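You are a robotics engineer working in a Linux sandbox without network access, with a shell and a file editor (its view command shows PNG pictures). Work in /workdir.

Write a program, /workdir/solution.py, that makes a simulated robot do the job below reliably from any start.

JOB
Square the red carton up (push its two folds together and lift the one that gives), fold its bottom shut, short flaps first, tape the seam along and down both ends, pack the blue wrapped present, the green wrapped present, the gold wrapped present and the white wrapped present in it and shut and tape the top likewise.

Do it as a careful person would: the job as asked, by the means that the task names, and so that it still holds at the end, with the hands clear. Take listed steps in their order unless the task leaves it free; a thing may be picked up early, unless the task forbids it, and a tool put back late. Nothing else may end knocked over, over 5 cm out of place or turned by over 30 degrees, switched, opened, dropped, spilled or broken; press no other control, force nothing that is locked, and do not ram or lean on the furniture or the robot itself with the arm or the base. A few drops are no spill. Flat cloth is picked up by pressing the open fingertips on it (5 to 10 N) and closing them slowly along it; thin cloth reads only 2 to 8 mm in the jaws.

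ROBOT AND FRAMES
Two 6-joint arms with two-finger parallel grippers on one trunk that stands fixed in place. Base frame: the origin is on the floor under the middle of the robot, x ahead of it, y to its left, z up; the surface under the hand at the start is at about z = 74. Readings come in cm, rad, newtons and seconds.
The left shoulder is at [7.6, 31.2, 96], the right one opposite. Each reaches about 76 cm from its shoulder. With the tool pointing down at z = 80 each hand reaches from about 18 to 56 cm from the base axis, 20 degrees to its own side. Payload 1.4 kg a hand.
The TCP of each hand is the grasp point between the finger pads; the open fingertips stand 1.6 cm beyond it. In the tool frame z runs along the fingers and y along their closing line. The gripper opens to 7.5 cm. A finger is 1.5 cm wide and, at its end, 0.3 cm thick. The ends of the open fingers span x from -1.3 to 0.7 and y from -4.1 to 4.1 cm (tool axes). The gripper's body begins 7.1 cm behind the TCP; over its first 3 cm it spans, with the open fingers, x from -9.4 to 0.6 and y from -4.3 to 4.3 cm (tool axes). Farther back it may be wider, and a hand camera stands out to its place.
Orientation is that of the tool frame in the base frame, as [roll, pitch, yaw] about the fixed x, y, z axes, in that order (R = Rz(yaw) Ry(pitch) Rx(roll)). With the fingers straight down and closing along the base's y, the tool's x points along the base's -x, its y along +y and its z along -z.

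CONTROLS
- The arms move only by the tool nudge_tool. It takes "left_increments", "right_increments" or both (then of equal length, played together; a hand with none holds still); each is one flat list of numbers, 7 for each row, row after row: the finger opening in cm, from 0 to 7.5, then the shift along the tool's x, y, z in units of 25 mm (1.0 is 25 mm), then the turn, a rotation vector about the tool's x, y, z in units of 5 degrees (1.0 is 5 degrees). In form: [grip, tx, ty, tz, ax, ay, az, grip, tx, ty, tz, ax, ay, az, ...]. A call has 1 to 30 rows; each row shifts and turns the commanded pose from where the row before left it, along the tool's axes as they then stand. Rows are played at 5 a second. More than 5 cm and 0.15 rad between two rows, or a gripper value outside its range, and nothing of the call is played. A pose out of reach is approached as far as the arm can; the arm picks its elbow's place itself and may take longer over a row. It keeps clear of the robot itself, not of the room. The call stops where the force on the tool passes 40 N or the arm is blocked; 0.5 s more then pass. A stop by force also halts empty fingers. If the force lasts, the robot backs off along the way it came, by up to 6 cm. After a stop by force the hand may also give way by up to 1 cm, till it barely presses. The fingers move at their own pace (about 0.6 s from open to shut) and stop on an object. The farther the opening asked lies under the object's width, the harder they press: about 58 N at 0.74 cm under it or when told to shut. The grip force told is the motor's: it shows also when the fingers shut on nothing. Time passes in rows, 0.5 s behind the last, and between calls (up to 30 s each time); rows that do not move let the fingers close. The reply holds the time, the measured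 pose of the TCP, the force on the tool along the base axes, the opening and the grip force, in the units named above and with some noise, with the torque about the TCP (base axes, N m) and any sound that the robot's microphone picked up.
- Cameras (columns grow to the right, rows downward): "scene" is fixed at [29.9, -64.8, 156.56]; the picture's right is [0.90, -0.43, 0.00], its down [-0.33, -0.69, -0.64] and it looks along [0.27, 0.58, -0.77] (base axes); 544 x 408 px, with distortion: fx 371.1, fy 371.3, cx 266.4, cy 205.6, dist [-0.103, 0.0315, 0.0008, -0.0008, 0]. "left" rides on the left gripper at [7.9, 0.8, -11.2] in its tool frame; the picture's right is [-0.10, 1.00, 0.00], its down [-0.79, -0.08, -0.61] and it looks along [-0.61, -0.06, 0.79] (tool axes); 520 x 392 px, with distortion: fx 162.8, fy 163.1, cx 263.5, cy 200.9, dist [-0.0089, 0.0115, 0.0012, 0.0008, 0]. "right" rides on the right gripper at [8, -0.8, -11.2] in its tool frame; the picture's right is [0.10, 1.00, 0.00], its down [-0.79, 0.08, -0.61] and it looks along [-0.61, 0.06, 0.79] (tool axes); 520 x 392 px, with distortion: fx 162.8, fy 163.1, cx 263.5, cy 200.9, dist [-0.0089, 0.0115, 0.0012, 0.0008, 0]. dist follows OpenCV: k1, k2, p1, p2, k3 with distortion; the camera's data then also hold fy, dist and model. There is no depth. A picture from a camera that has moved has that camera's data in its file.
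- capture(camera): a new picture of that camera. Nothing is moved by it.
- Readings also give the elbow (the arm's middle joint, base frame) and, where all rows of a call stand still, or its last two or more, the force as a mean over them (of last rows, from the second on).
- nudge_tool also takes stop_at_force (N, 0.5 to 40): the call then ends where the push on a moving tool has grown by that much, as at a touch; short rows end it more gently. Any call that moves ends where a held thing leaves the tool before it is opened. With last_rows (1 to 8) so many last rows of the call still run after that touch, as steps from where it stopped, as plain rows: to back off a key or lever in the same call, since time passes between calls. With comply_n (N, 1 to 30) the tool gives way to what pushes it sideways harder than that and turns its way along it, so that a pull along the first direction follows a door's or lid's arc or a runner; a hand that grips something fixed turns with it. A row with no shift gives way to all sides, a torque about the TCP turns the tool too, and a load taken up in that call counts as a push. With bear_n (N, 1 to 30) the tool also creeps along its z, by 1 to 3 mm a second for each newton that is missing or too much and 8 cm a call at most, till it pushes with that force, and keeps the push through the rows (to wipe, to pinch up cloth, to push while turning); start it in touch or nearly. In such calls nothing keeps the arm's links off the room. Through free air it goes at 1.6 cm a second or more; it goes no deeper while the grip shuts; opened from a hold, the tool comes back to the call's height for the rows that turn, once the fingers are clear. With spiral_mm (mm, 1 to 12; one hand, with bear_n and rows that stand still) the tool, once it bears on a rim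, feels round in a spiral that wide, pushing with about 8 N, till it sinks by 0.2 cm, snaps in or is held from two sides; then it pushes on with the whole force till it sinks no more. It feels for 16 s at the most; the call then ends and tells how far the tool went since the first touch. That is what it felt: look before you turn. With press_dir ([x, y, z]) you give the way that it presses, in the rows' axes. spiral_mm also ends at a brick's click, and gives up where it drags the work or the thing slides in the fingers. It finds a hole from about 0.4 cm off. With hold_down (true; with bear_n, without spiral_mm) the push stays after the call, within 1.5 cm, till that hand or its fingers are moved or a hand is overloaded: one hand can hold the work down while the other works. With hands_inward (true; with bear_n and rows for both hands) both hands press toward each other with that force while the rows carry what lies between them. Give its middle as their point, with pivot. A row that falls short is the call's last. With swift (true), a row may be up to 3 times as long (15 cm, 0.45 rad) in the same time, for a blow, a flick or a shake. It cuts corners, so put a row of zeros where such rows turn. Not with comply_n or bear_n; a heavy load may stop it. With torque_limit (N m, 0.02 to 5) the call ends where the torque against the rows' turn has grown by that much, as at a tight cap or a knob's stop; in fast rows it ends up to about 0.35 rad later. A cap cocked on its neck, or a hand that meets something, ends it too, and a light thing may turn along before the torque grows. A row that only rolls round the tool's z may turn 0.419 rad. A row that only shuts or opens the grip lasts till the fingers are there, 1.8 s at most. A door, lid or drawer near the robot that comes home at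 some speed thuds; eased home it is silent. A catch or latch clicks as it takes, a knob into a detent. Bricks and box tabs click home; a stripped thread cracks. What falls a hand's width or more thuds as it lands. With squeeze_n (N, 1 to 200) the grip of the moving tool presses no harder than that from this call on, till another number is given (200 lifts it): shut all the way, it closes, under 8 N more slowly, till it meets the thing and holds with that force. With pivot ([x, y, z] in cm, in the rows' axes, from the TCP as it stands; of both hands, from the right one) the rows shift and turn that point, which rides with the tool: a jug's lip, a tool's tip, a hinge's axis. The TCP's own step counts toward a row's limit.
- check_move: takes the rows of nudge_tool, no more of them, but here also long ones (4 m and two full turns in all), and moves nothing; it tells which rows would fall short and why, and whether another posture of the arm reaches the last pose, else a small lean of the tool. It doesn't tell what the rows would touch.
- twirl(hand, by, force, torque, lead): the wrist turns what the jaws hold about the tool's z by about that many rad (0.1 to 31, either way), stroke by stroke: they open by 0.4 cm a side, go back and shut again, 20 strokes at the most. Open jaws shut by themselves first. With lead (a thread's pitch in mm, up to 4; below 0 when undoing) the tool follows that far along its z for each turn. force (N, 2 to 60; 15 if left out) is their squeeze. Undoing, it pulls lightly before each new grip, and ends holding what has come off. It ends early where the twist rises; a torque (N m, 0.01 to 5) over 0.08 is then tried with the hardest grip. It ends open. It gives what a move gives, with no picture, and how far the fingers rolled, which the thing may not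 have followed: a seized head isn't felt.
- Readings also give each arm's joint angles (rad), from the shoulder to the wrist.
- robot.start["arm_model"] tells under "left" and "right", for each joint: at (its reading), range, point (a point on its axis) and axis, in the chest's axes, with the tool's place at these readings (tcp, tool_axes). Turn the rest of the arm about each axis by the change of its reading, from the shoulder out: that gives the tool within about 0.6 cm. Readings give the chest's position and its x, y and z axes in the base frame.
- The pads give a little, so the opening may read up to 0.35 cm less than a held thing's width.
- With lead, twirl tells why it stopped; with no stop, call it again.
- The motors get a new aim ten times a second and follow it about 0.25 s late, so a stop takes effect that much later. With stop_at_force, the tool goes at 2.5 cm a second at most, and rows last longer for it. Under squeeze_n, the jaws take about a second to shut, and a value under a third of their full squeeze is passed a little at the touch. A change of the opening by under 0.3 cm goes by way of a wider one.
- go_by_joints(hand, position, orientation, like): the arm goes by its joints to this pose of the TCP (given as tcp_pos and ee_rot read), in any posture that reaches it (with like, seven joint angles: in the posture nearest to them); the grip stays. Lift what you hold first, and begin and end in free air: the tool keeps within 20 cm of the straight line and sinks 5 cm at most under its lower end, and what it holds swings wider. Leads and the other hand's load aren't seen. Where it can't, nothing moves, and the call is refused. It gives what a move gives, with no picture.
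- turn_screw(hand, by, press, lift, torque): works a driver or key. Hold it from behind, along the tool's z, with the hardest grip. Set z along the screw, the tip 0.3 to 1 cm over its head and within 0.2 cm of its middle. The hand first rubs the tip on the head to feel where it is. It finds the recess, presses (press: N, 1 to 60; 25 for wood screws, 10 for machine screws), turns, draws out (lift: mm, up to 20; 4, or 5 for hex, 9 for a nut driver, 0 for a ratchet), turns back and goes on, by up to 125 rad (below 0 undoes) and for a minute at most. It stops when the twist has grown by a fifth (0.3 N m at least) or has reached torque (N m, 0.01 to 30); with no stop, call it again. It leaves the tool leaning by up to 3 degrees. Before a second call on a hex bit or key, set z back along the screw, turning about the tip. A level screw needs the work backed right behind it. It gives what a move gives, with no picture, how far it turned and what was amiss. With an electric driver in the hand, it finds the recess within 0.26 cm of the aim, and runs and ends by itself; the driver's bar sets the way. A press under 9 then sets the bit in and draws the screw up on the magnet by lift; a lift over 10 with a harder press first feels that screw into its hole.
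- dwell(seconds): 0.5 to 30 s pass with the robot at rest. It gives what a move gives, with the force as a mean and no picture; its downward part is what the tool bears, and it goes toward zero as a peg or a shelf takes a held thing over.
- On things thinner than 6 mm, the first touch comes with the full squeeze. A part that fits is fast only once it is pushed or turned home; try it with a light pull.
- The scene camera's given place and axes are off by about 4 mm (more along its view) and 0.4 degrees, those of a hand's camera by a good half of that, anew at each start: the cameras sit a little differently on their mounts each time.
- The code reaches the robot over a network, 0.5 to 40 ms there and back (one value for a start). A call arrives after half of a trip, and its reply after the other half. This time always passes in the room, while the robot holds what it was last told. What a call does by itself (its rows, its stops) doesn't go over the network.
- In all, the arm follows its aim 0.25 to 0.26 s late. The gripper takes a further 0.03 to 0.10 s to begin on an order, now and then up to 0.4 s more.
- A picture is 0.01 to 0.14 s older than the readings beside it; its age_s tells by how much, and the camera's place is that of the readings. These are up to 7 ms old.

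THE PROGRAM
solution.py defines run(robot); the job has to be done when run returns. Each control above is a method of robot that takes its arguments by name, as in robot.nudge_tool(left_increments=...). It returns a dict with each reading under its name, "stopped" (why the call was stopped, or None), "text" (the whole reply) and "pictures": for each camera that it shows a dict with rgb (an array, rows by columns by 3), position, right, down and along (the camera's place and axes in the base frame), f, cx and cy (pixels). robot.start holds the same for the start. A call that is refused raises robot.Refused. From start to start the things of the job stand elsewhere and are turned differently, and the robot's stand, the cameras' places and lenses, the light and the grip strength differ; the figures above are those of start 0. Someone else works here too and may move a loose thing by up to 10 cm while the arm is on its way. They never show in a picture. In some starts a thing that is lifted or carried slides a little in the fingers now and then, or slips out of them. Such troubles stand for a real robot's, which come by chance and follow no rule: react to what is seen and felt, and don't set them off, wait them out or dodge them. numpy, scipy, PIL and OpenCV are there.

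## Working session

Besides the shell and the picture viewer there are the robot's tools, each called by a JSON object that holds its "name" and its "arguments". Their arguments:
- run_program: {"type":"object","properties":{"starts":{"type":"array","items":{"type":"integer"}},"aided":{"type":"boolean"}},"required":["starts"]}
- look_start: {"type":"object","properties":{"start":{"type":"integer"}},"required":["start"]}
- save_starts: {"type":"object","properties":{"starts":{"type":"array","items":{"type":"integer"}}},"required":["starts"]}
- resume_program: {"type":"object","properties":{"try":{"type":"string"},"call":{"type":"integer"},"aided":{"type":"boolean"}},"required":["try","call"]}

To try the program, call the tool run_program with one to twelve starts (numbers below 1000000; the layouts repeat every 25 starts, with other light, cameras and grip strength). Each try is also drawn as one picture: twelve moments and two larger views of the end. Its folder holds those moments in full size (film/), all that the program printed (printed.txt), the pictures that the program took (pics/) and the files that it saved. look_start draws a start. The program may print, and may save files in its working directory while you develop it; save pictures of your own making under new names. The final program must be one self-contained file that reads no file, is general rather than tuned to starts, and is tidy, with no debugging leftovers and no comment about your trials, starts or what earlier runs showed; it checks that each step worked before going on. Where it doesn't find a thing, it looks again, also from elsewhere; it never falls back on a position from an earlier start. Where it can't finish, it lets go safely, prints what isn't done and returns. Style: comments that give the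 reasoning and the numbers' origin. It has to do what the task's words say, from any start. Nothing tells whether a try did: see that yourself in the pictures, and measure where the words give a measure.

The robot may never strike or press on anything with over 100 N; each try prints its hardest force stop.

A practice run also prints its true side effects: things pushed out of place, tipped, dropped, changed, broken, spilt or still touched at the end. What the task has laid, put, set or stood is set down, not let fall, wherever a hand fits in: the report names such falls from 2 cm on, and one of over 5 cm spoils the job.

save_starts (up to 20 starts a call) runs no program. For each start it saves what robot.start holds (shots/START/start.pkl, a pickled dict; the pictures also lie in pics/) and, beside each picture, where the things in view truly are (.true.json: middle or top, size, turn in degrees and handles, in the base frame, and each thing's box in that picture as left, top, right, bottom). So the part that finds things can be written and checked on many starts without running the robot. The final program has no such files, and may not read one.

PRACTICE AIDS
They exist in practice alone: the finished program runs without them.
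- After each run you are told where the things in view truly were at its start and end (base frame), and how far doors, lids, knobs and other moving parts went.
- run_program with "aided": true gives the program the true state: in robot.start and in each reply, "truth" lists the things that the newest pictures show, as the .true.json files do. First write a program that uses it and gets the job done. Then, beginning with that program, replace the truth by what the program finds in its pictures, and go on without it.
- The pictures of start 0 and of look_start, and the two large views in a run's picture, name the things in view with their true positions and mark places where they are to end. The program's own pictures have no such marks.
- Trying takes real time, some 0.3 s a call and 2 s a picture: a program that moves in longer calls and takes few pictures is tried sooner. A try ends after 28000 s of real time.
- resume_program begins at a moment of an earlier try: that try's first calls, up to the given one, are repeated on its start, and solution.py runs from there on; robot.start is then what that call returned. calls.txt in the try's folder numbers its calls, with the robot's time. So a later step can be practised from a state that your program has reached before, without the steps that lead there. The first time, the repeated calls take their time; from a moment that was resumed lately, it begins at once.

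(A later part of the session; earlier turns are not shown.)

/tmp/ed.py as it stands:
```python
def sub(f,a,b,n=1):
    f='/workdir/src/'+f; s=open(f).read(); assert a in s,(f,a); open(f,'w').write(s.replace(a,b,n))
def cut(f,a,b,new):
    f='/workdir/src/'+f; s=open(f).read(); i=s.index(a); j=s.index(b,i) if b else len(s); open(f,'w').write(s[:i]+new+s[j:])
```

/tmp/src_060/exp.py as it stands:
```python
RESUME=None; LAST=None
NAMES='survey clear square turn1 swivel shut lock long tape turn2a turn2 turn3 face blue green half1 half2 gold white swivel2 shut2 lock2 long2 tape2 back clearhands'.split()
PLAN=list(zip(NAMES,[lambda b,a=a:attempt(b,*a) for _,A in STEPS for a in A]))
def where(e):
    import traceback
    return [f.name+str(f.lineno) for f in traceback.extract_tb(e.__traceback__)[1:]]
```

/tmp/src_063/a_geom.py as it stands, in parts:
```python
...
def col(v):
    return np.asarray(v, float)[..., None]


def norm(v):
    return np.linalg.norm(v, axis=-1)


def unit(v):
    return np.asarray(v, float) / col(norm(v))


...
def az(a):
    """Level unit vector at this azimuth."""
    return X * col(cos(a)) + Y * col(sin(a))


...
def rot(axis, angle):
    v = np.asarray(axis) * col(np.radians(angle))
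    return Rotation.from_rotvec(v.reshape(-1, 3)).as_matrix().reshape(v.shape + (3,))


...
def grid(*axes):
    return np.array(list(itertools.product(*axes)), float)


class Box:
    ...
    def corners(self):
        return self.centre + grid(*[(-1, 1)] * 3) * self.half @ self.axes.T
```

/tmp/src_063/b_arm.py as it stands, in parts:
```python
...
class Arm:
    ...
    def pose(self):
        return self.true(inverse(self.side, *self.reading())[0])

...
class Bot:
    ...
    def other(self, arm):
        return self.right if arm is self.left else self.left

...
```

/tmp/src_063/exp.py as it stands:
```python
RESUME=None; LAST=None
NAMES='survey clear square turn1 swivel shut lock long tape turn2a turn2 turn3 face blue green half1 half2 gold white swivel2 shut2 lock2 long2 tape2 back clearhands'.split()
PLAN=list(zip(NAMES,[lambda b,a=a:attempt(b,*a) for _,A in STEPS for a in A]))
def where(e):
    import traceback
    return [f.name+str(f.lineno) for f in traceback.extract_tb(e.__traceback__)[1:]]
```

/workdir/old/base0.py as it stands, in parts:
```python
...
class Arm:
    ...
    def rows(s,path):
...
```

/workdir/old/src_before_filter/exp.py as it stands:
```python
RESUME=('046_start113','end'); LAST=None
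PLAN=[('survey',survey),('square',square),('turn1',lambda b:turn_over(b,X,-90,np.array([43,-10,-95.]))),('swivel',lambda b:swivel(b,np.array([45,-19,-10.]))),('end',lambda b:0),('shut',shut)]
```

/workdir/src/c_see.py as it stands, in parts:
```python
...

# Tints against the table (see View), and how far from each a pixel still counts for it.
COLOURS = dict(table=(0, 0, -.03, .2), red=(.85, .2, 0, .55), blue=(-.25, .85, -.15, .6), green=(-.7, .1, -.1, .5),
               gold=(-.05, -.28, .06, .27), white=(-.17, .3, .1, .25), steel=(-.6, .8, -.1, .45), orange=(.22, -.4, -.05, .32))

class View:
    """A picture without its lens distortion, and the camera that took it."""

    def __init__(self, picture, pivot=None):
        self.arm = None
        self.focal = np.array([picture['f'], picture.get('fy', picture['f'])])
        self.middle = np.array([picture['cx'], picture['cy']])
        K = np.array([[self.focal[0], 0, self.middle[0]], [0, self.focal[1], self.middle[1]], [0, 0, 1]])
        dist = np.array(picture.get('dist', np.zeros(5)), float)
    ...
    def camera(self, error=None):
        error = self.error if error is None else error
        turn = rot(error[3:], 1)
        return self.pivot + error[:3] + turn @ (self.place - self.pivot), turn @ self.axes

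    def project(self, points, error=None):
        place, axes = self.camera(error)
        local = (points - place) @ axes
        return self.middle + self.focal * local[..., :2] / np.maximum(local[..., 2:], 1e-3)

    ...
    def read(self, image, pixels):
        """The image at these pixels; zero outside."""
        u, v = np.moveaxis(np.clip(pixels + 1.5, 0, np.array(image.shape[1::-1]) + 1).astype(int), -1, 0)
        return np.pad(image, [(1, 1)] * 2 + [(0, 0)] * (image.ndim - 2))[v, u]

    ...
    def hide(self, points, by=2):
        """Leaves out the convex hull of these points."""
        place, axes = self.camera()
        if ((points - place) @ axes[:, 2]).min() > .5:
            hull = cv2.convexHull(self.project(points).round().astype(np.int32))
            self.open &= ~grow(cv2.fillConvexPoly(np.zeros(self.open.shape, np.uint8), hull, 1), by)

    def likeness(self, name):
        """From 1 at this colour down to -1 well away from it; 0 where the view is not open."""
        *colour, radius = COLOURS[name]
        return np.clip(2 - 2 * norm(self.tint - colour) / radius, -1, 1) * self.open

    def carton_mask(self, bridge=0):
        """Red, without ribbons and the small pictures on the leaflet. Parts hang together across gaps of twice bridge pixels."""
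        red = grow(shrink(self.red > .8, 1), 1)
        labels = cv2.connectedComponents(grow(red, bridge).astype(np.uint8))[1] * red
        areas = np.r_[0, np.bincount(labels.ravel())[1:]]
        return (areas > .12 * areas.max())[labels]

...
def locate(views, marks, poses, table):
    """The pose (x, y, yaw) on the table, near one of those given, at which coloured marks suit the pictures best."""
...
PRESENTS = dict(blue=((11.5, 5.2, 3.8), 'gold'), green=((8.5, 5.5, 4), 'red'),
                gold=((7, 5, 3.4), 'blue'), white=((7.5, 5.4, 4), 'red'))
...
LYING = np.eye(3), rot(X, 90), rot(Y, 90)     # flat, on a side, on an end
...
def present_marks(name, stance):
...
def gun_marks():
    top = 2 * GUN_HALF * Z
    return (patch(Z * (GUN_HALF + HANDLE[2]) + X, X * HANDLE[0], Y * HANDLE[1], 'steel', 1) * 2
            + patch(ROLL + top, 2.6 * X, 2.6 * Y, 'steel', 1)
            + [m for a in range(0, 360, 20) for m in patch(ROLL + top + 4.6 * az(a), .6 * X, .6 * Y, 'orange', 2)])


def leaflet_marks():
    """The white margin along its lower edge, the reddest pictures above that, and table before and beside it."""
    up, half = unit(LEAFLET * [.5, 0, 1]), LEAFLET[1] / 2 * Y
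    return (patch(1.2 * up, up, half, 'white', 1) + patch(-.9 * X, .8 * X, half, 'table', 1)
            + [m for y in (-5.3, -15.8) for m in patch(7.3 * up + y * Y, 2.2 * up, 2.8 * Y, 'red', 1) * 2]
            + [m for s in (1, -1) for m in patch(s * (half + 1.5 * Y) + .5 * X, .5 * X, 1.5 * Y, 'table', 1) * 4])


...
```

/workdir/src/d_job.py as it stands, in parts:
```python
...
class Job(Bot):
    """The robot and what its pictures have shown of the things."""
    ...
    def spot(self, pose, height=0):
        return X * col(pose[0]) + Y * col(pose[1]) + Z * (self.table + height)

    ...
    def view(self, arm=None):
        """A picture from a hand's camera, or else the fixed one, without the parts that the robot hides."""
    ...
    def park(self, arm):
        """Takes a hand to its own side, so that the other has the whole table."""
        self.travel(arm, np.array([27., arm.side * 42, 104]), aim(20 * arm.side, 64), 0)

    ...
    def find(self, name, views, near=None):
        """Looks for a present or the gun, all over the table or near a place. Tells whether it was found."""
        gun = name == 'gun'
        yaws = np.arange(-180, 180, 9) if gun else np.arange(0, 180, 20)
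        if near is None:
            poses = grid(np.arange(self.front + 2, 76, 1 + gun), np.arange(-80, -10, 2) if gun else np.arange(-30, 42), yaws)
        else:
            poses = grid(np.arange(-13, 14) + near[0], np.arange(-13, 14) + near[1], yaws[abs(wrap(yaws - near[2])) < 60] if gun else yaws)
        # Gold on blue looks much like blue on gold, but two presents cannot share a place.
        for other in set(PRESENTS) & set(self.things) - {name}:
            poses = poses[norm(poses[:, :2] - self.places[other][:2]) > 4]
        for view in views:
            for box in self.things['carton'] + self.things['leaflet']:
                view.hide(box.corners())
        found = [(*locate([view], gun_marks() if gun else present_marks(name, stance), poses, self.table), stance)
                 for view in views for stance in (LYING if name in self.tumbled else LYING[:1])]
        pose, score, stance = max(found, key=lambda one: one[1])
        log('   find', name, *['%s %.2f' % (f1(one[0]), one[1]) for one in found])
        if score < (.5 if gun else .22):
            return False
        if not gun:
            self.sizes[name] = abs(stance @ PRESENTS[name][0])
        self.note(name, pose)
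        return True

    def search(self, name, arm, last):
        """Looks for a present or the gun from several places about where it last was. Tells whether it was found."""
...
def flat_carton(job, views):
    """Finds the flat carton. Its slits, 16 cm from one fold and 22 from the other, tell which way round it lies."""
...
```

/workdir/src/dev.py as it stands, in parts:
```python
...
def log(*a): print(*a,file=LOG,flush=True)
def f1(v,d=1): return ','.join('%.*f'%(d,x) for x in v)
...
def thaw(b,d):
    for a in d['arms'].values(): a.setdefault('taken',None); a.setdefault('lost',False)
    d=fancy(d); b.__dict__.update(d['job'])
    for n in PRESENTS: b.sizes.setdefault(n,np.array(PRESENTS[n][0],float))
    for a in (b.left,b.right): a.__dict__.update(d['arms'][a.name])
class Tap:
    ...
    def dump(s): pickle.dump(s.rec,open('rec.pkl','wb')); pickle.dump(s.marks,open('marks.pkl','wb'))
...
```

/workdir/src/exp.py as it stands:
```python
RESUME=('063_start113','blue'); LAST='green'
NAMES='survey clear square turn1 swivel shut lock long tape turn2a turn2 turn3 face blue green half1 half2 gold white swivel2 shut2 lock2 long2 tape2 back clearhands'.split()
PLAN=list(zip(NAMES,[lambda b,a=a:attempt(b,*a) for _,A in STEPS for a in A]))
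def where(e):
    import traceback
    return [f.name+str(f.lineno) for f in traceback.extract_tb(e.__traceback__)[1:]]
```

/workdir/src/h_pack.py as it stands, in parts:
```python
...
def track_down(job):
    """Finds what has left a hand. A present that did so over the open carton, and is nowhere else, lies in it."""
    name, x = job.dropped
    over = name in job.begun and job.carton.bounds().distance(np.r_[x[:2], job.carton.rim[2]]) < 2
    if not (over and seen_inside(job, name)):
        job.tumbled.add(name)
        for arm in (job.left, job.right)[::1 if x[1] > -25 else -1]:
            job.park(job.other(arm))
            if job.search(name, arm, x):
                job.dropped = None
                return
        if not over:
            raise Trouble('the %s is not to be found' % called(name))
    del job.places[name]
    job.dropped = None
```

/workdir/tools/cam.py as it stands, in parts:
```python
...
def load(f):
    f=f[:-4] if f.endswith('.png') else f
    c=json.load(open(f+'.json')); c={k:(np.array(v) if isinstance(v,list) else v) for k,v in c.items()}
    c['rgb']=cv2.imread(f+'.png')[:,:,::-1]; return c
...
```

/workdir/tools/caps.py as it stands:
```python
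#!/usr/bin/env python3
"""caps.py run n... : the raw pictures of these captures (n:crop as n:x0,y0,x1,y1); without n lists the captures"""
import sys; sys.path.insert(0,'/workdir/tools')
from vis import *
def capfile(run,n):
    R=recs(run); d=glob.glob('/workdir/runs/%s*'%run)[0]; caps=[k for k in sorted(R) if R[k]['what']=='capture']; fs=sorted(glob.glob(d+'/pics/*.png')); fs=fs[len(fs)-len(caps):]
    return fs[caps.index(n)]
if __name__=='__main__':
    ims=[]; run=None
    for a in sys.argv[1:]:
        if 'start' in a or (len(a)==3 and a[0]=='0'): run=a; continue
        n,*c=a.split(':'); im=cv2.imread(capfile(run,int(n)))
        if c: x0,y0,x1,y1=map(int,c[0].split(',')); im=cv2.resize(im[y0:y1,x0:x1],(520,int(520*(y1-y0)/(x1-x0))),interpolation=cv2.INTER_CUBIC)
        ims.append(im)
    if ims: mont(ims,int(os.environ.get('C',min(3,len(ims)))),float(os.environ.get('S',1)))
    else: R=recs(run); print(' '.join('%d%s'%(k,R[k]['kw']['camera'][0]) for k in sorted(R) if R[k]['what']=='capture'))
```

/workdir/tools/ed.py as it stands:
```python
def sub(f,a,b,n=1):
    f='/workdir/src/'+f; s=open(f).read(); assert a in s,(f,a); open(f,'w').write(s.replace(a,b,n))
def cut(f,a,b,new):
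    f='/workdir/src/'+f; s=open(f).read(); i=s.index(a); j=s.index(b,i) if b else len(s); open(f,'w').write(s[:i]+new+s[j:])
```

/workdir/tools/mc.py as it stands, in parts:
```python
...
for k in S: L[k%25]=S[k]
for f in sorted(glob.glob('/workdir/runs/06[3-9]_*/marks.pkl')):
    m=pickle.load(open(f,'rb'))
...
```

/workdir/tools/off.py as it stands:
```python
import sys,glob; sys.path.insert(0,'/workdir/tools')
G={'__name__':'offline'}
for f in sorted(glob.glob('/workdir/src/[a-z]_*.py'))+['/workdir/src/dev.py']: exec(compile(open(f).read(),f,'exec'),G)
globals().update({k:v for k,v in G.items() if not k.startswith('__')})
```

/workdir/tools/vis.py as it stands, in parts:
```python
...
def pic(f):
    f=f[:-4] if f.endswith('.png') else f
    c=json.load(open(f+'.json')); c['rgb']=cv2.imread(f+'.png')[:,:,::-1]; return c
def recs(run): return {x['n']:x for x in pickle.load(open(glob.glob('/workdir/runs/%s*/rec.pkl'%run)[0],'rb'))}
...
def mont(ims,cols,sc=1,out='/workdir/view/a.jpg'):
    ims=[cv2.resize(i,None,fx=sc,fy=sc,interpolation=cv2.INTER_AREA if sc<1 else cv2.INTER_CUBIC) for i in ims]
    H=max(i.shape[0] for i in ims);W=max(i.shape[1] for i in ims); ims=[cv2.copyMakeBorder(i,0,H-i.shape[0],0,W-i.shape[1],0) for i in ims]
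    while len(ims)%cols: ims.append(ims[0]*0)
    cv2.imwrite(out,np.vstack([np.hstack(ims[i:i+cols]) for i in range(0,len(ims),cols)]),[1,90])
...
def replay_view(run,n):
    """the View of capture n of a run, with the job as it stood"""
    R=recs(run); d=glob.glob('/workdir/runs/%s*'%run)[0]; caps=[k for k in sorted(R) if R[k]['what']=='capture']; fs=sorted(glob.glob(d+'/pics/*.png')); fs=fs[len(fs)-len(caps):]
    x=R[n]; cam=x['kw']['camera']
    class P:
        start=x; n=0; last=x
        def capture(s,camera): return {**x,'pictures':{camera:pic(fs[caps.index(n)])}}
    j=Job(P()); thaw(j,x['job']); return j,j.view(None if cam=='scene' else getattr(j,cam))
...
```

```bash
cd /workdir && python3 tools/caps.py 065_start113 | tail -1; cat > /tmp/v.py <<'EOF'
import sys; sys.path.insert(0,'/workdir/tools')
from vis import *
run=sys.argv[1]; ims=[]
for n in sys.argv[2:]:
    j,v=replay_view(run,int(n)); print(n,{k:p.round(1) for k,p in j.places.items() if k in PRESENTS},j.front,j.side)
    for box in j.things['carton']+j.things['leaflet']: v.hide(box.corners())
    im=v.rgb[:,:,::-1].astype(np.uint8).copy(); im[~v.open]=im[~v.open]//2+np.array([90,0,0],np.uint8)
    for k in PRESENTS:
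        for b in j.things.get(k,[]):
            P=v.project(b.corners()).clip(-2000,2000).astype(np.int32); cv2.polylines(im,[cv2.convexHull(P)],True,(0,255,0))
    ims.append(im)
mont(ims,3 if len(ims)>4 else 2)
EOF
python3 /tmp/v.py 065_start113 343 344 346 393 2>&1 | tail -5
```

```text
323r 336s 337l 338r 340r 343l 344s 347l 350l 355l 358l 371r 378s 379r 391r 394r 396r 397s 404s 405r 417r
        ~~~~~~~~~~~^^^^^^^^^^^^
  File "/workdir/tools/vis.py", line 27, in replay_view
    x=R[n]; cam=x['kw']['camera']
                ~~~~~~~^^^^^^^^^^
TypeError: 'NoneType' object is not subscriptable
```

```bash
cd /workdir && python3 /tmp/v.py 065_start113 343 344 347 394 2>&1 | tail -5
```

```text
343 {'blue': array([46.2, 11.6, 59.4]), 'green': array([ 38.2,  15.1, 124. ]), 'white': array([53.3,  5.9, -3.8]), 'gold': array([ 62.8,   6. , 113.5])} 29.450612591652828 23.82
344 {'blue': array([46.2, 11.6, 59.4]), 'green': array([ 38.2,  15.1, 124. ]), 'white': array([53.3,  5.9, -3.8]), 'gold': array([ 62.8,   6. , 113.5])} 29.450612591652828 23.82
347 {'blue': array([49.2, 13.2, 35.8]), 'green': array([ 38.2,  15.1, 124. ]), 'white': array([53.3,  5.9, -3.8]), 'gold': array([ 62.8,   6. , 113.5])} 29.450612591652828 23.82
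394 {'green': array([ 38.2,  15.1, 124. ]), 'white': array([53.3,  5.9, -3.8]), 'gold': array([ 62.8,   6. , 113.5])} 29.450612591652828 23.82
```

View /workdir/view/a.jpg

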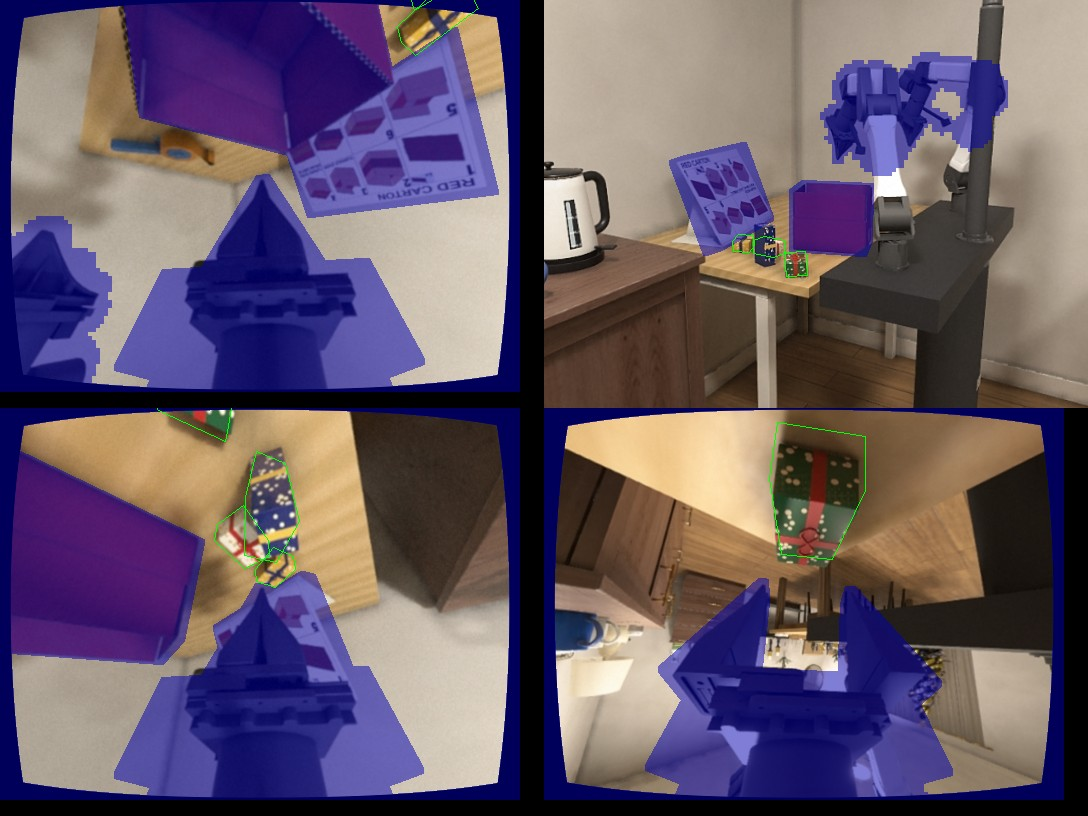

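```bash
cd /workdir && cat > /tmp/tints.py <<'EOF'
import sys; sys.path.insert(0,'/workdir/tools')
from vis import *
out=[]
for d in sorted(glob.glob('/workdir/runs/06[035]_*')):
    R={x['n']:x for x in pickle.load(open(d+'/rec.pkl','rb'))}; caps=[k for k in sorted(R) if R[k]['what']=='capture']; fs=sorted(glob.glob(d+'/pics/*.png')); fs=fs[len(fs)-len(caps):]
    for n,f in zip(caps,fs):
        x=R[n]; cam=x['kw']['camera']
        if cam=='scene' or (n-1 in caps and n>25): continue
        T={k:t for k in PRESENTS for t in x.get('truth',[]) if t['name']=='wrapped present' and t['size'][0]==PRESENTS[k][0][0] and t['tilt']==0 and t['centre'][2]<76.1}
        p=np.array(x[cam+'_tcp_pos']); T={k:t for k,t in T.items() if norm(p-t['centre'])<(14 if n>25 else 36)}
        if not T: continue
        class P:
            start=x; n=0; last=x
            def capture(s,camera): return {**x,'pictures':{camera:pic(f)}}
        j=Job(P()); thaw(j,x['job']); v=j.view(getattr(j,cam))
        if 'leaflet' not in j.things: continue
        for box in j.things['carton']+j.things['leaflet']: v.hide(box.corners())
        out.append((os.path.basename(d),n,v.tint.astype(np.float16),v.open,{k:v.__dict__[k] for k in('focal','middle','place','axes','pivot','error')},{k:np.r_[t['centre'][:2],t['yaw']] for k,t in T.items()},p,j.front))
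pickle.dump(out,open('/tmp/tints.pkl','wb')); print(len(out))
EOF
time python3 /tmp/tints.py
cat > /tmp/t2.py <<'EOF'
import sys; sys.path.insert(0,'/workdir/tools')
from vis import *
D=pickle.load(open('/tmp/tints.pkl','rb')); S={}; rows=[]
for run,n,tint,op,d,T,p,front in D:
    v=object.__new__(View); v.__dict__.update(d); v.tint=tint.astype(np.float32); v.open=op
    for k,t in T.items():
        M=np.array(present_marks(k,LYING[0])); pose,sc=locate([v],M,t+grid(np.arange(-1.5,1.6,.5),np.arange(-1.5,1.6,.5),(-5,0,5)),74.)
        P=M[:,:3]@rot(Z,pose[2]).T+[*pose[:2],74]; N=M[:,3:6]@rot(Z,pose[2]).T; vis=(N*unit(v.camera()[0]-P)).sum(1)>.25; px=v.project(P); o=v.read(op,px); 
        share=(vis&o).sum()/vis.sum(); near=norm(p[:2]-t[:2])<6 and p[2]<90
        rows.append((k,near,sc,share,run,n))
        if share>.8 and sc>.1:
            c=v.read(v.tint,px)
            for top in (0,1):
                for ci in np.unique(M[:,6]):
                    m=vis&o&(M[:,6]==ci)&((N[:,2]>.5)==top)
                    if m.sum()>3: S.setdefault((k,list(COLOURS)[int(ci)],top),[]).append(np.median(c[m],0))
for k in PRESENTS:
    for near in (0,1):
        s=[r[2] for r in rows if r[0]==k and r[1]==near and r[3]>.8]; print(k,'near' if near else 'far',len(s),np.percentile(s,[0,5,25,50]).round(2))
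for key,a in sorted(S.items()): a=np.array(a); print(key,len(a),'med',np.median(a,0).round(2),'p5',np.percentile(a,5,0).round(2),'p95',np.percentile(a,95,0).round(2))
EOF
time python3 /tmp/t2.py
```

```text
266
blue far 73 [0.32 0.34 0.47 0.55]
blue near 38 [0.37 0.44 0.54 0.62]
green far 41 [-0.11 -0.08  0.1   0.36]
green near 24 [-0.05  0.27  0.47  0.57]
gold far 62 [0.08 0.14 0.33 0.43]
gold near 46 [-0.18  0.08  0.3   0.47]
white far 77 [-0.88  0.12  0.28  0.56]
white near 39 [0.35 0.46 0.63 0.71]
('blue', 'blue', 0) 99 med [-0.03  0.34 -0.26] p5 [-0.08  0.21 -0.35] p95 [ 0.01  0.66 -0.16]
('blue', 'blue', 1) 111 med [-0.18  0.68 -0.19] p5 [-0.22  0.53 -0.27] p95 [-0.13  0.92 -0.13]
('blue', 'gold', 0) 98 med [ 0.05 -0.43 -0.05] p5 [ 0.02 -0.61 -0.12] p95 [ 0.13 -0.19  0.03]
('blue', 'gold', 1) 111 med [-0.   -0.42  0.06] p5 [-0.06 -0.51 -0.01] p95 [ 0.02 -0.31  0.12]
('gold', 'blue', 0) 103 med [-0.02  0.6  -0.33] p5 [-0.14  0.08 -0.47] p95 [ 0.09  0.83 -0.17]
('gold', 'blue', 1) 104 med [-0.18  0.75 -0.24] p5 [-0.25  0.37 -0.3 ] p95 [-0.03  0.95 -0.17]
('gold', 'gold', 0) 103 med [ 0.06 -0.4  -0.05] p5 [ 0.02 -0.58 -0.15] p95 [ 0.13 -0.23  0.01]
('gold', 'gold', 1) 104 med [-0.01 -0.18  0.05] p5 [-0.05 -0.31 -0.  ] p95 [ 0.01 -0.1   0.08]
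('green', 'green', 0) 49 med [-0.26 -0.15 -0.3 ] p5 [-0.46 -0.25 -0.42] p95 [-0.1  -0.05 -0.17]
('green', 'green', 1) 53 med [-0.44  0.04 -0.15] p5 [-0.61 -0.06 -0.19] p95 [-0.32  0.12 -0.09]
('green', 'red', 0) 49 med [ 0.9  -0.07 -0.13] p5 [ 0.48 -0.23 -0.26] p95 [ 1.05  0.07 -0.01]
('green', 'red', 1) 53 med [0.8  0.25 0.01] p5 [ 0.65  0.19 -0.05] p95 [1.08 0.29 0.06]
('white', 'red', 0) 109 med [ 0.9 -0.  -0.1] p5 [ 0.43 -0.19 -0.25] p95 [ 1.04  0.06 -0.03]
('white', 'red', 1) 112 med [ 0.88  0.22 -0.01] p5 [ 0.64  0.18 -0.08] p95 [1.08 0.27 0.03]
('white', 'white', 0) 109 med [-0.08  0.18 -0.03] p5 [-0.12  0.06 -0.15] p95 [0.   0.24 0.03]
('white', 'white', 1) 112 med [-0.13  0.27  0.07] p5 [-0.18  0.24  0.01] p95 [-0.11  0.3   0.11]
real	0m18.484s
user	0m17.366s
sys	0m2.055s

real	0m53.817s
user	0m44.670s
sys	0m9.331s
```

```bash
cd /workdir && cat > /tmp/t3.py <<'EOF'
import sys; sys.path.insert(0,'/workdir/tools')
from vis import *
D=pickle.load(open('/tmp/tints.pkl','rb'))
V=sys.argv[1]
if V!='old':
    C={k:(c[:3],c[:3],c[3]) for k,c in COLOURS.items()}
    C.update(green=((-.6,.08,-.13),(-.3,-.15,-.32),.32),blue=((-.22,.85,-.17),(-.05,.45,-.27),.4),gold=((-.03,-.25,.06),(.06,-.45,-.06),.24),white=((-.16,.29,.09),(-.1,.22,-.03),.22),red=((.85,.23,0),(.85,-.05,-.13),.5))
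    def lk(s,name):
        a,b,r=C[name]; a=np.array(a); w=b-a; t=np.clip((s.tint-a)@w/(w@w+1e-9),0,1)
        return np.clip(2-2*norm(s.tint-a-t[...,None]*w)/r,-1,1)*s.open
    View.likeness=lk
rows=[]; F={}
for i,(run,n,tint,op,d,T,p,front) in enumerate(D):
    v=object.__new__(View); v.__dict__.update(d); v.tint=tint.astype(np.float32); v.open=op.copy()
    for k,t in T.items():
        v.open=op.copy(); M=np.array(present_marks(k,LYING[0])); pose,sc=locate([v],M,t+grid(np.arange(-1.5,1.6,.5),np.arange(-1.5,1.6,.5),(-5,0,5)),74.)
        P=M[:,:3]@rot(Z,pose[2]).T+[*pose[:2],74]; N=M[:,3:6]@rot(Z,pose[2]).T; vis=(N*unit(v.camera()[0]-P)).sum(1)>.25; o=v.read(op,v.project(P))
        near=norm(p[:2]-t[:2])<6 and p[2]<90; rows.append((k,near,sc,(vis&o).sum()/vis.sum(),norm(pose[:2]-t[:2]),abs(pose[2]-t[2]),run,n))
        if i%3==0 and n<25:
            v.hide(Box([*pose[:2],76],rot(Z,pose[2]),np.array(PRESENTS[k][0])+1).corners(),3)
            G=grid(np.arange(front+2,76),np.arange(-30,42),range(0,180,20))
            for o_,t_ in T.items():
                if o_!=k: G=G[norm(G[:,:2]-t_[:2])>4]
            F.setdefault(k,[]).append(locate([v],M,G,74.)[1])
for k in PRESENTS:
    for near in (0,1):
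        s=np.array([r[2:6] for r in rows if r[0]==k and r[1]==near and r[3]>.8]); print(V,k,'near' if near else 'far ',len(s),np.percentile(s[:,0],[0,5,25,50]).round(2),'err',np.percentile(s[:,2],[50,90]).round(2),np.percentile(s[:,3],[50,90]).round(1), '' if near else ('false',np.percentile(F[k],[50,90,100]).round(2)))
EOF
export OMP_NUM_THREADS=1 OPENBLAS_NUM_THREADS=1; (python3 /tmp/t3.py old > /tmp/a.txt & python3 /tmp/t3.py new > /tmp/b.txt; wait); cat /tmp/a.txt /tmp/b.txt
```

```text
old blue far  73 [0.32 0.34 0.47 0.55] err [0.77 1.42] [0.8 3. ] ('false', array([0.  , 0.05, 0.09]))
old blue near 38 [0.37 0.44 0.54 0.62] err [0.68 1.58] [0.8 1.8] 
old green far  41 [-0.11 -0.08  0.1   0.36] err [0.72 2.31] [0.6 1.9] ('false', array([0.  , 0.01, 0.15]))
old green near 24 [-0.05  0.27  0.47  0.57] err [0.83 1.95] [0.8 1.6] 
old gold far  62 [0.08 0.14 0.33 0.43] err [0.73 1.55] [0.7 2.4] ('false', array([0.03, 0.14, 0.27]))
old gold near 46 [-0.18  0.08  0.3   0.47] err [1.45 2.53] [1.4 2.5] 
old white far  77 [-0.88  0.12  0.28  0.56] err [1.01 1.99] [0.8 2.4] ('false', array([0.  , 0.26, 0.4 ]))
old white near 39 [0.35 0.46 0.63 0.71] err [1.36 1.58] [1.1 2.5] 
new blue far  74 [0.57 0.73 0.76 0.82] err [0.74 1.43] [0.8 2.3] ('false', array([0.07, 0.11, 0.14]))
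new blue near 38 [0.65 0.7  0.77 0.84] err [0.7  1.54] [0.7 2.3] 
new green far  41 [0.09 0.31 0.52 0.61] err [0.71 2.28] [1.  2.1] ('false', array([0.  , 0.  , 0.02]))
new green near 24 [-0.06  0.54  0.63  0.71] err [0.84 1.94] [0.9 2. ] 
new gold far  64 [0.15 0.52 0.63 0.7 ] err [0.72 1.53] [1.2 2.9] ('false', array([0.06, 0.22, 0.25]))
new gold near 46 [0.04 0.35 0.63 0.74] err [1.48 2.53] [0.9 3.2] 
new white far  76 [-0.34  0.37  0.58  0.73] err [0.95 1.95] [0.8 2.8] ('false', array([0.05, 0.3 , 0.41]))
new white near 39 [0.57 0.64 0.85 0.88] err [1.3  1.59] [1.6 2.5] 
```

```bash
cd /workdir && cat > /tmp/e.py <<'EOF'
import sys; sys.path.insert(0,'/workdir/tools')
from ed import *
cut('c_see.py','# Tints against the table','class View','''# Tints against the table (see View): in the room's light, and in the warmer, dimmer light that the wood throws back;
# then how far from the range between the two a pixel still counts for the colour.
COLOURS = dict(table=((0, 0, -.03), (0, -.01, -.04), .2), red=((.85, .23, 0), (.85, -.05, -.13), .5),
               blue=((-.22, .85, -.17), (-.05, .45, -.27), .4), green=((-.6, .08, -.13), (-.3, -.15, -.32), .32),
               gold=((-.03, -.25, .06), (.06, -.45, -.06), .24), white=((-.16, .29, .09), (-.1, .22, -.03), .22),
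               steel=((-.6, .8, -.1), (-.55, .7, -.13), .45), orange=((.22, -.4, -.05), (.23, -.45, -.07), .32))


''')
cut('c_see.py','''        *colour, radius = COLOURS[name]''','    def carton_mask','''        lit, shaded, radius = COLOURS[name]
        off, way = self.tint - lit, np.subtract(shaded, lit)
        return np.clip(2 - 2 * norm(off - way * col(np.clip(off @ way / (way @ way), 0, 1))) / radius, -1, 1) * self.open

''')
sub('d_job.py','(.5 if gun else .22)','(.5 if gun else .4)')
sub('h_pack.py','''        for arm in (job.left, job.right)[::1 if x[1] > -25 else -1]:
            job.park(job.other(arm))
            if job.search(name, arm, x):''','''        for arm, about in ((job.left, job.places[name]), (job.right, x))[::-1 if name == 'gun' else 1]:
            job.park(job.other(arm))
            if job.search(name, arm, about):''')
EOF
python3 /tmp/e.py; grep -n "likeness(" src/*.py | cut -c1-170
cat > /tmp/t4.py <<'EOF'
import sys; sys.path.insert(0,'/workdir/tools')
from vis import *
for d in sorted(glob.glob('/workdir/runs/06[03]_*'))[int(sys.argv[1])::2]:
    run=os.path.basename(d); R=recs(run); caps=[k for k in sorted(R) if R[k]['what']=='capture']; m=pickle.load(open(d+'/marks.pkl','rb'))['clear']; old=m[1]['job']['places']
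    JV=[replay_view(run,n) for n in caps[:3]]; views=[v for j,v in JV]
    p,s=locate(views, leaflet_marks(), grid(range(50, 96), range(-54, 10, 3), range(-36, 37, 3)), 74.)
    out='%s leaflet %s %.2f'%(run,f1(p-old['leaflet']),s)
    j=JV[0][0]; thaw(j,m[1]); j.things={k:v for k,v in j.things.items() if k in('carton','leaflet')}
    T={k:t for x in R.values() if x['n']<=m[0]+8 for k in PRESENTS for t in x.get('truth',[]) if t['name']=='wrapped present' and t['size'][0]==PRESENTS[k][0][0] and x['n']<=m[0]}
    L=[replay_view(run,n)[1] for n in caps if n<=m[0] and R[n]['kw']['camera']=='left']
    for k in PRESENTS:
        for i in range(2,len(L)+1):
            if j.find(k,L[:i]): out+=' | %s%d %.1f'%(k[:2],i,norm(j.places[k][:2]-(T[k]['centre'][:2] if k in T else old[k][:2]))); break
        else: out+=' | %s NONE/%d'%(k[:2],len(L))
    Rr=[replay_view(run,n)[1] for n in caps if n<=m[0] and R[n]['kw']['camera']=='right']
    print(out,'| gun',j.find('gun',Rr) and f1(j.places['gun']-old['gun']),flush=True)
EOF
export OMP_NUM_THREADS=1 OPENBLAS_NUM_THREADS=1; (python3 /tmp/t4.py 0 > /tmp/a.txt 2>&1 & python3 /tmp/t4.py 1 > /tmp/b.txt 2>&1; wait); cat /tmp/a.txt /tmp/b.txt | sort | cut -c5-
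```

```text
src/c_see.py:76:    def likeness(self, name):
src/c_see.py:209:    sharp = [np.stack([view.likeness(list(COLOURS)[k]) for k in used], -1).astype(np.float32) for view in views]
start100 leaflet 0.1,10.8,-1.0 0.18 | bl2 0.7 | gr2 1.0 | go2 0.7 | wh2 0.6 | gun -0.3,0.2,0.2
start101 leaflet 0.5,1.2,-1.9 0.32 | bl2 1.5 | gr2 1.6 | go2 0.5 | wh2 0.5 | gun -0.9,-0.6,-3.8
start102 leaflet 3.3,-1.4,13.9 0.15 | bl2 3.9 | gr2 2.9 | go2 0.9 | wh2 1.0 | gun -0.1,-0.2,1.1
start103 leaflet -19.7,15.8,-54.2 0.15 | bl2 0.6 | gr2 5.6 | go2 0.5 | wh2 0.6 | gun -0.4,1.0,1.7
start104 leaflet -0.6,-2.6,-0.6 0.37 | bl2 0.5 | gr2 0.7 | go2 0.5 | wh2 0.6 | gun -0.2,0.0,0.3
start105 leaflet -2.0,1.6,0.0 0.51 | bl2 0.5 | gr2 0.9 | go2 0.6 | wh2 0.7 | gun -1.6,0.7,-1.5
start106 leaflet -0.6,-1.5,2.8 0.19 | bl2 3.5 | gr2 0.9 | go2 0.5 | wh2 3.4 | gun -0.2,-0.4,0.2
start107 leaflet -0.1,0.5,-1.0 0.20 | bl2 4.4 | gr2 3.3 | go2 0.7 | wh2 1.0 | gun 0.2,-0.2,-0.7
start108 leaflet -0.0,-0.6,3.5 0.28 | bl2 2.6 | gr2 2.2 | go2 0.4 | wh2 0.4 | gun 0.3,-0.4,-1.1
start109 leaflet 0.8,9.9,2.8 0.15 | bl2 4.1 | gr4 0.9 | go2 1.1 | wh2 0.9 | gun 0.0,-0.5,0.2
start110 leaflet -1.4,-0.4,0.1 0.37 | bl2 0.4 | gr2 0.5 | go2 0.4 | wh2 0.2 | gun 0.1,-0.3,0.8
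start111 leaflet 1.2,-5.4,5.2 0.27 | bl2 0.6 | gr2 0.5 | go2 0.4 | wh2 0.5 | gun 0.3,0.0,-0.8
start112 leaflet -0.5,0.4,-0.9 0.17 | bl2 2.2 | gr4 0.8 | go2 1.1 | wh2 2.2 | gun -0.1,-0.1,-0.5
start113 leaflet 2.9,0.0,-6.7 0.35 | bl2 1.0 | gr2 2.3 | go3 0.6 | wh2 1.1 | gun 0.1,-0.1,0.2
start114 leaflet 0.6,0.5,-1.8 0.34 | bl2 1.3 | gr2 1.9 | go2 1.4 | wh2 1.2 | gun -1.6,-0.1,-4.3
start115 leaflet 0.2,-0.9,1.2 0.40 | bl2 0.1 | gr2 3.3 | go2 0.2 | wh2 0.2 | gun -0.2,-0.6,-0.2
start116 leaflet -2.6,-15.3,41.4 0.31 | bl2 0.5 | gr2 0.5 | go2 0.5 | wh2 0.5 | gun -0.2,0.1,-0.8
start117 leaflet 0.5,0.1,2.9 0.24 | bl2 1.2 | gr2 3.9 | go2 1.2 | wh2 1.1 | gun 0.1,-0.2,0.8
start118 leaflet 1.4,0.0,2.8 0.59 | bl2 0.3 | gr2 0.4 | go2 0.5 | wh2 0.5 | gun -0.4,0.0,-0.6
start119 leaflet -3.4,1.9,-1.8 0.49 | bl2 1.9 | gr2 1.3 | go2 0.7 | wh2 0.8 | gun 0.0,-0.1,-0.3
start120 leaflet -3.1,-1.7,8.2 0.18 | bl2 0.5 | gr2 3.0 | go2 0.5 | wh2 0.6 | gun -0.1,-0.3,-0.8
start121 leaflet -1.9,0.9,0.0 0.58 | bl2 0.7 | gr2 1.1 | go2 0.2 | wh2 0.2 | gun 0.0,-0.0,-0.2
start122 leaflet 0.3,-1.2,1.8 0.49 | bl2 1.6 | gr2 0.6 | go2 0.6 | wh2 0.8 | gun 0.1,0.1,-0.3
start123 leaflet 0.0,-1.2,6.2 0.26 | bl2 1.8 | gr2 1.9 | go2 0.5 | wh2 0.5 | gun -0.1,0.0,-0.4
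```

```bash
cd /workdir && cat > /tmp/e.py <<'EOF'
import sys; sys.path.insert(0,'/workdir/tools')
from ed import *
cut('d_job.py','''        found = [(*locate([view], gun_marks()''','''        if not gun:
            self.sizes''','''        found = []
        for view, stance in itertools.product(views, LYING if name in self.tumbled and not gun else LYING[:1]):
            pose, score = locate([view], gun_marks() if gun else present_marks(name, stance), poses, self.table)
            log('   find', name, f1(pose), '%.2f' % score)
            # Of the pictures that show it, one from close by tells its place best.
            if score > (.5 if gun else .4):
                found.append((score - norm(view.place - self.spot(pose)) / 60, pose, stance))
        if not found:
            return False
        _, pose, stance = max(found, key=lambda one: one[0])
''')
EOF
python3 /tmp/e.py
cat > /tmp/t4.py <<'EOF'
import sys; sys.path.insert(0,'/workdir/tools')
from vis import *
for d in sorted(glob.glob('/workdir/runs/06[03]_*'))[int(sys.argv[1])::2]:
    run=os.path.basename(d); R=recs(run); caps=[k for k in sorted(R) if R[k]['what']=='capture']; m=pickle.load(open(d+'/marks.pkl','rb'))['clear']; old=m[1]['job']['places']
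    JV=[replay_view(run,n) for n in caps[:3]]; views=[v for j,v in JV]; j=JV[2][0]; j.robot.n=0
    flat_carton(j,views)
    T=[t for x in R.values() for t in x.get('truth',[]) if 'leaflet' in t['name']]; t=np.r_[T[0]['centre'][:2]-9.65*az(T[0]['yaw']+90)[:2],T[0]['yaw']+90] if T else old['leaflet']
    p,s=locate(views, leaflet_marks(), grid(range(50, 96), range(-54, 10, 3), range(-36, 37, 3)), 74.)
    print('%s leaflet new %s %.2f old %s'%(run[4:],f1(p-t),s,f1(old['leaflet']-t)),flush=True)
EOF
export OMP_NUM_THREADS=1 OPENBLAS_NUM_THREADS=1; (python3 /tmp/t4.py 0 > /tmp/a.txt 2>&1 & python3 /tmp/t4.py 1 > /tmp/b.txt 2>&1; wait); cat /tmp/a.txt /tmp/b.txt | sort
```

```text
start100 leaflet new 0.0,1.6,0.4 0.63 old 0.4,0.4,0.9
start101 leaflet new 0.1,0.7,0.5 0.70 old 0.3,0.7,-0.0
start102 leaflet new -0.8,0.5,1.1 0.55 old -0.3,0.3,1.1
start103 leaflet new -0.1,0.7,-0.3 0.61 old 0.0,0.8,0.3
start104 leaflet new -0.3,0.3,-0.2 0.68 old -0.0,0.1,0.4
start105 leaflet new -0.1,1.1,0.0 0.65 old 0.2,0.8,0.6
start106 leaflet new -0.5,0.8,0.7 0.59 old -0.2,0.9,-0.7
start107 leaflet new -0.1,1.0,1.0 0.68 old 0.1,1.0,0.6
start108 leaflet new 0.1,-0.2,0.5 0.66 old 0.3,-0.1,0.4
start109 leaflet new -0.1,-0.1,0.5 0.66 old 0.0,0.0,0.0
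start110 leaflet new -0.3,0.2,0.8 0.58 old 0.0,0.0,0.0
start111 leaflet new -0.8,1.3,0.5 0.54 old -0.4,0.9,1.0
start112 leaflet new 0.3,0.2,0.1 0.74 old 0.5,0.4,-0.3
start113 leaflet new -0.8,1.6,-1.6 0.55 old -0.2,0.6,-0.2
start114 leaflet new 0.6,1.0,-0.7 0.59 old 0.7,0.6,-1.2
start115 leaflet new -0.2,0.7,-0.1 0.65 old -0.2,1.0,-0.9
start116 leaflet new 0.1,0.5,0.9 0.65 old 0.3,0.7,-0.4
start117 leaflet new -1.0,0.4,-0.1 0.60 old -1.0,0.4,0.0
start118 leaflet new -0.3,0.4,1.0 0.74 old -0.2,0.5,0.5
start119 leaflet new 0.0,0.9,0.0 0.64 old 0.1,0.9,-0.5
start120 leaflet new -0.5,1.0,-0.6 0.72 old -0.4,1.0,0.2
start121 leaflet new -0.0,0.8,0.1 0.78 old 0.3,0.8,-0.1
start122 leaflet new -0.9,-0.6,1.0 0.66 old -0.7,-0.5,0.0
start123 leaflet new -0.7,1.2,-0.2 0.70 old -0.6,1.2,-0.2
```

```bash
cd /workdir && sed -i "1s/.*/RESUME=None; LAST=None/" src/exp.py; cat tools/low.sh; tools/low.sh 100 107 | tail
```

```text
#!/bin/bash
# low.sh starts... : dry-runs in two processes, shows failures and low ratings
cd /workdir; cat src/[a-z]_*.py src/dev.py src/exp.py > solution.py
tools/dry.py "$@" 2>&1 | cut -c1-170
awk '/####/{printf "\n%s:",$2} /pick place/{printf " [%s>%s]",$3,$4} /pick hook /{printf " HOOK %s %s;",$3,$4} /pick hold /{if($5<0.3)printf " hold %s %s %s;",$3,$4,$5} /pick/&&$2!="hold"&&$2!="place"{if($4<0.25)printf " %s %s %s;",$2,$3,$4}' /tmp/dry/log.txt; echo
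100 dry ok sim 842 cpu 30.2
107 dry ok sim 803 cpu 24.4

100: HOOK left 1.82; HOOK left 1.86; [blue>1.65] [green>1.70] [gold>1.67] [white>1.61]
107: [blue>1.69] [gold>1.70] [white>1.68] lock_short_flaps left 0.10;
```

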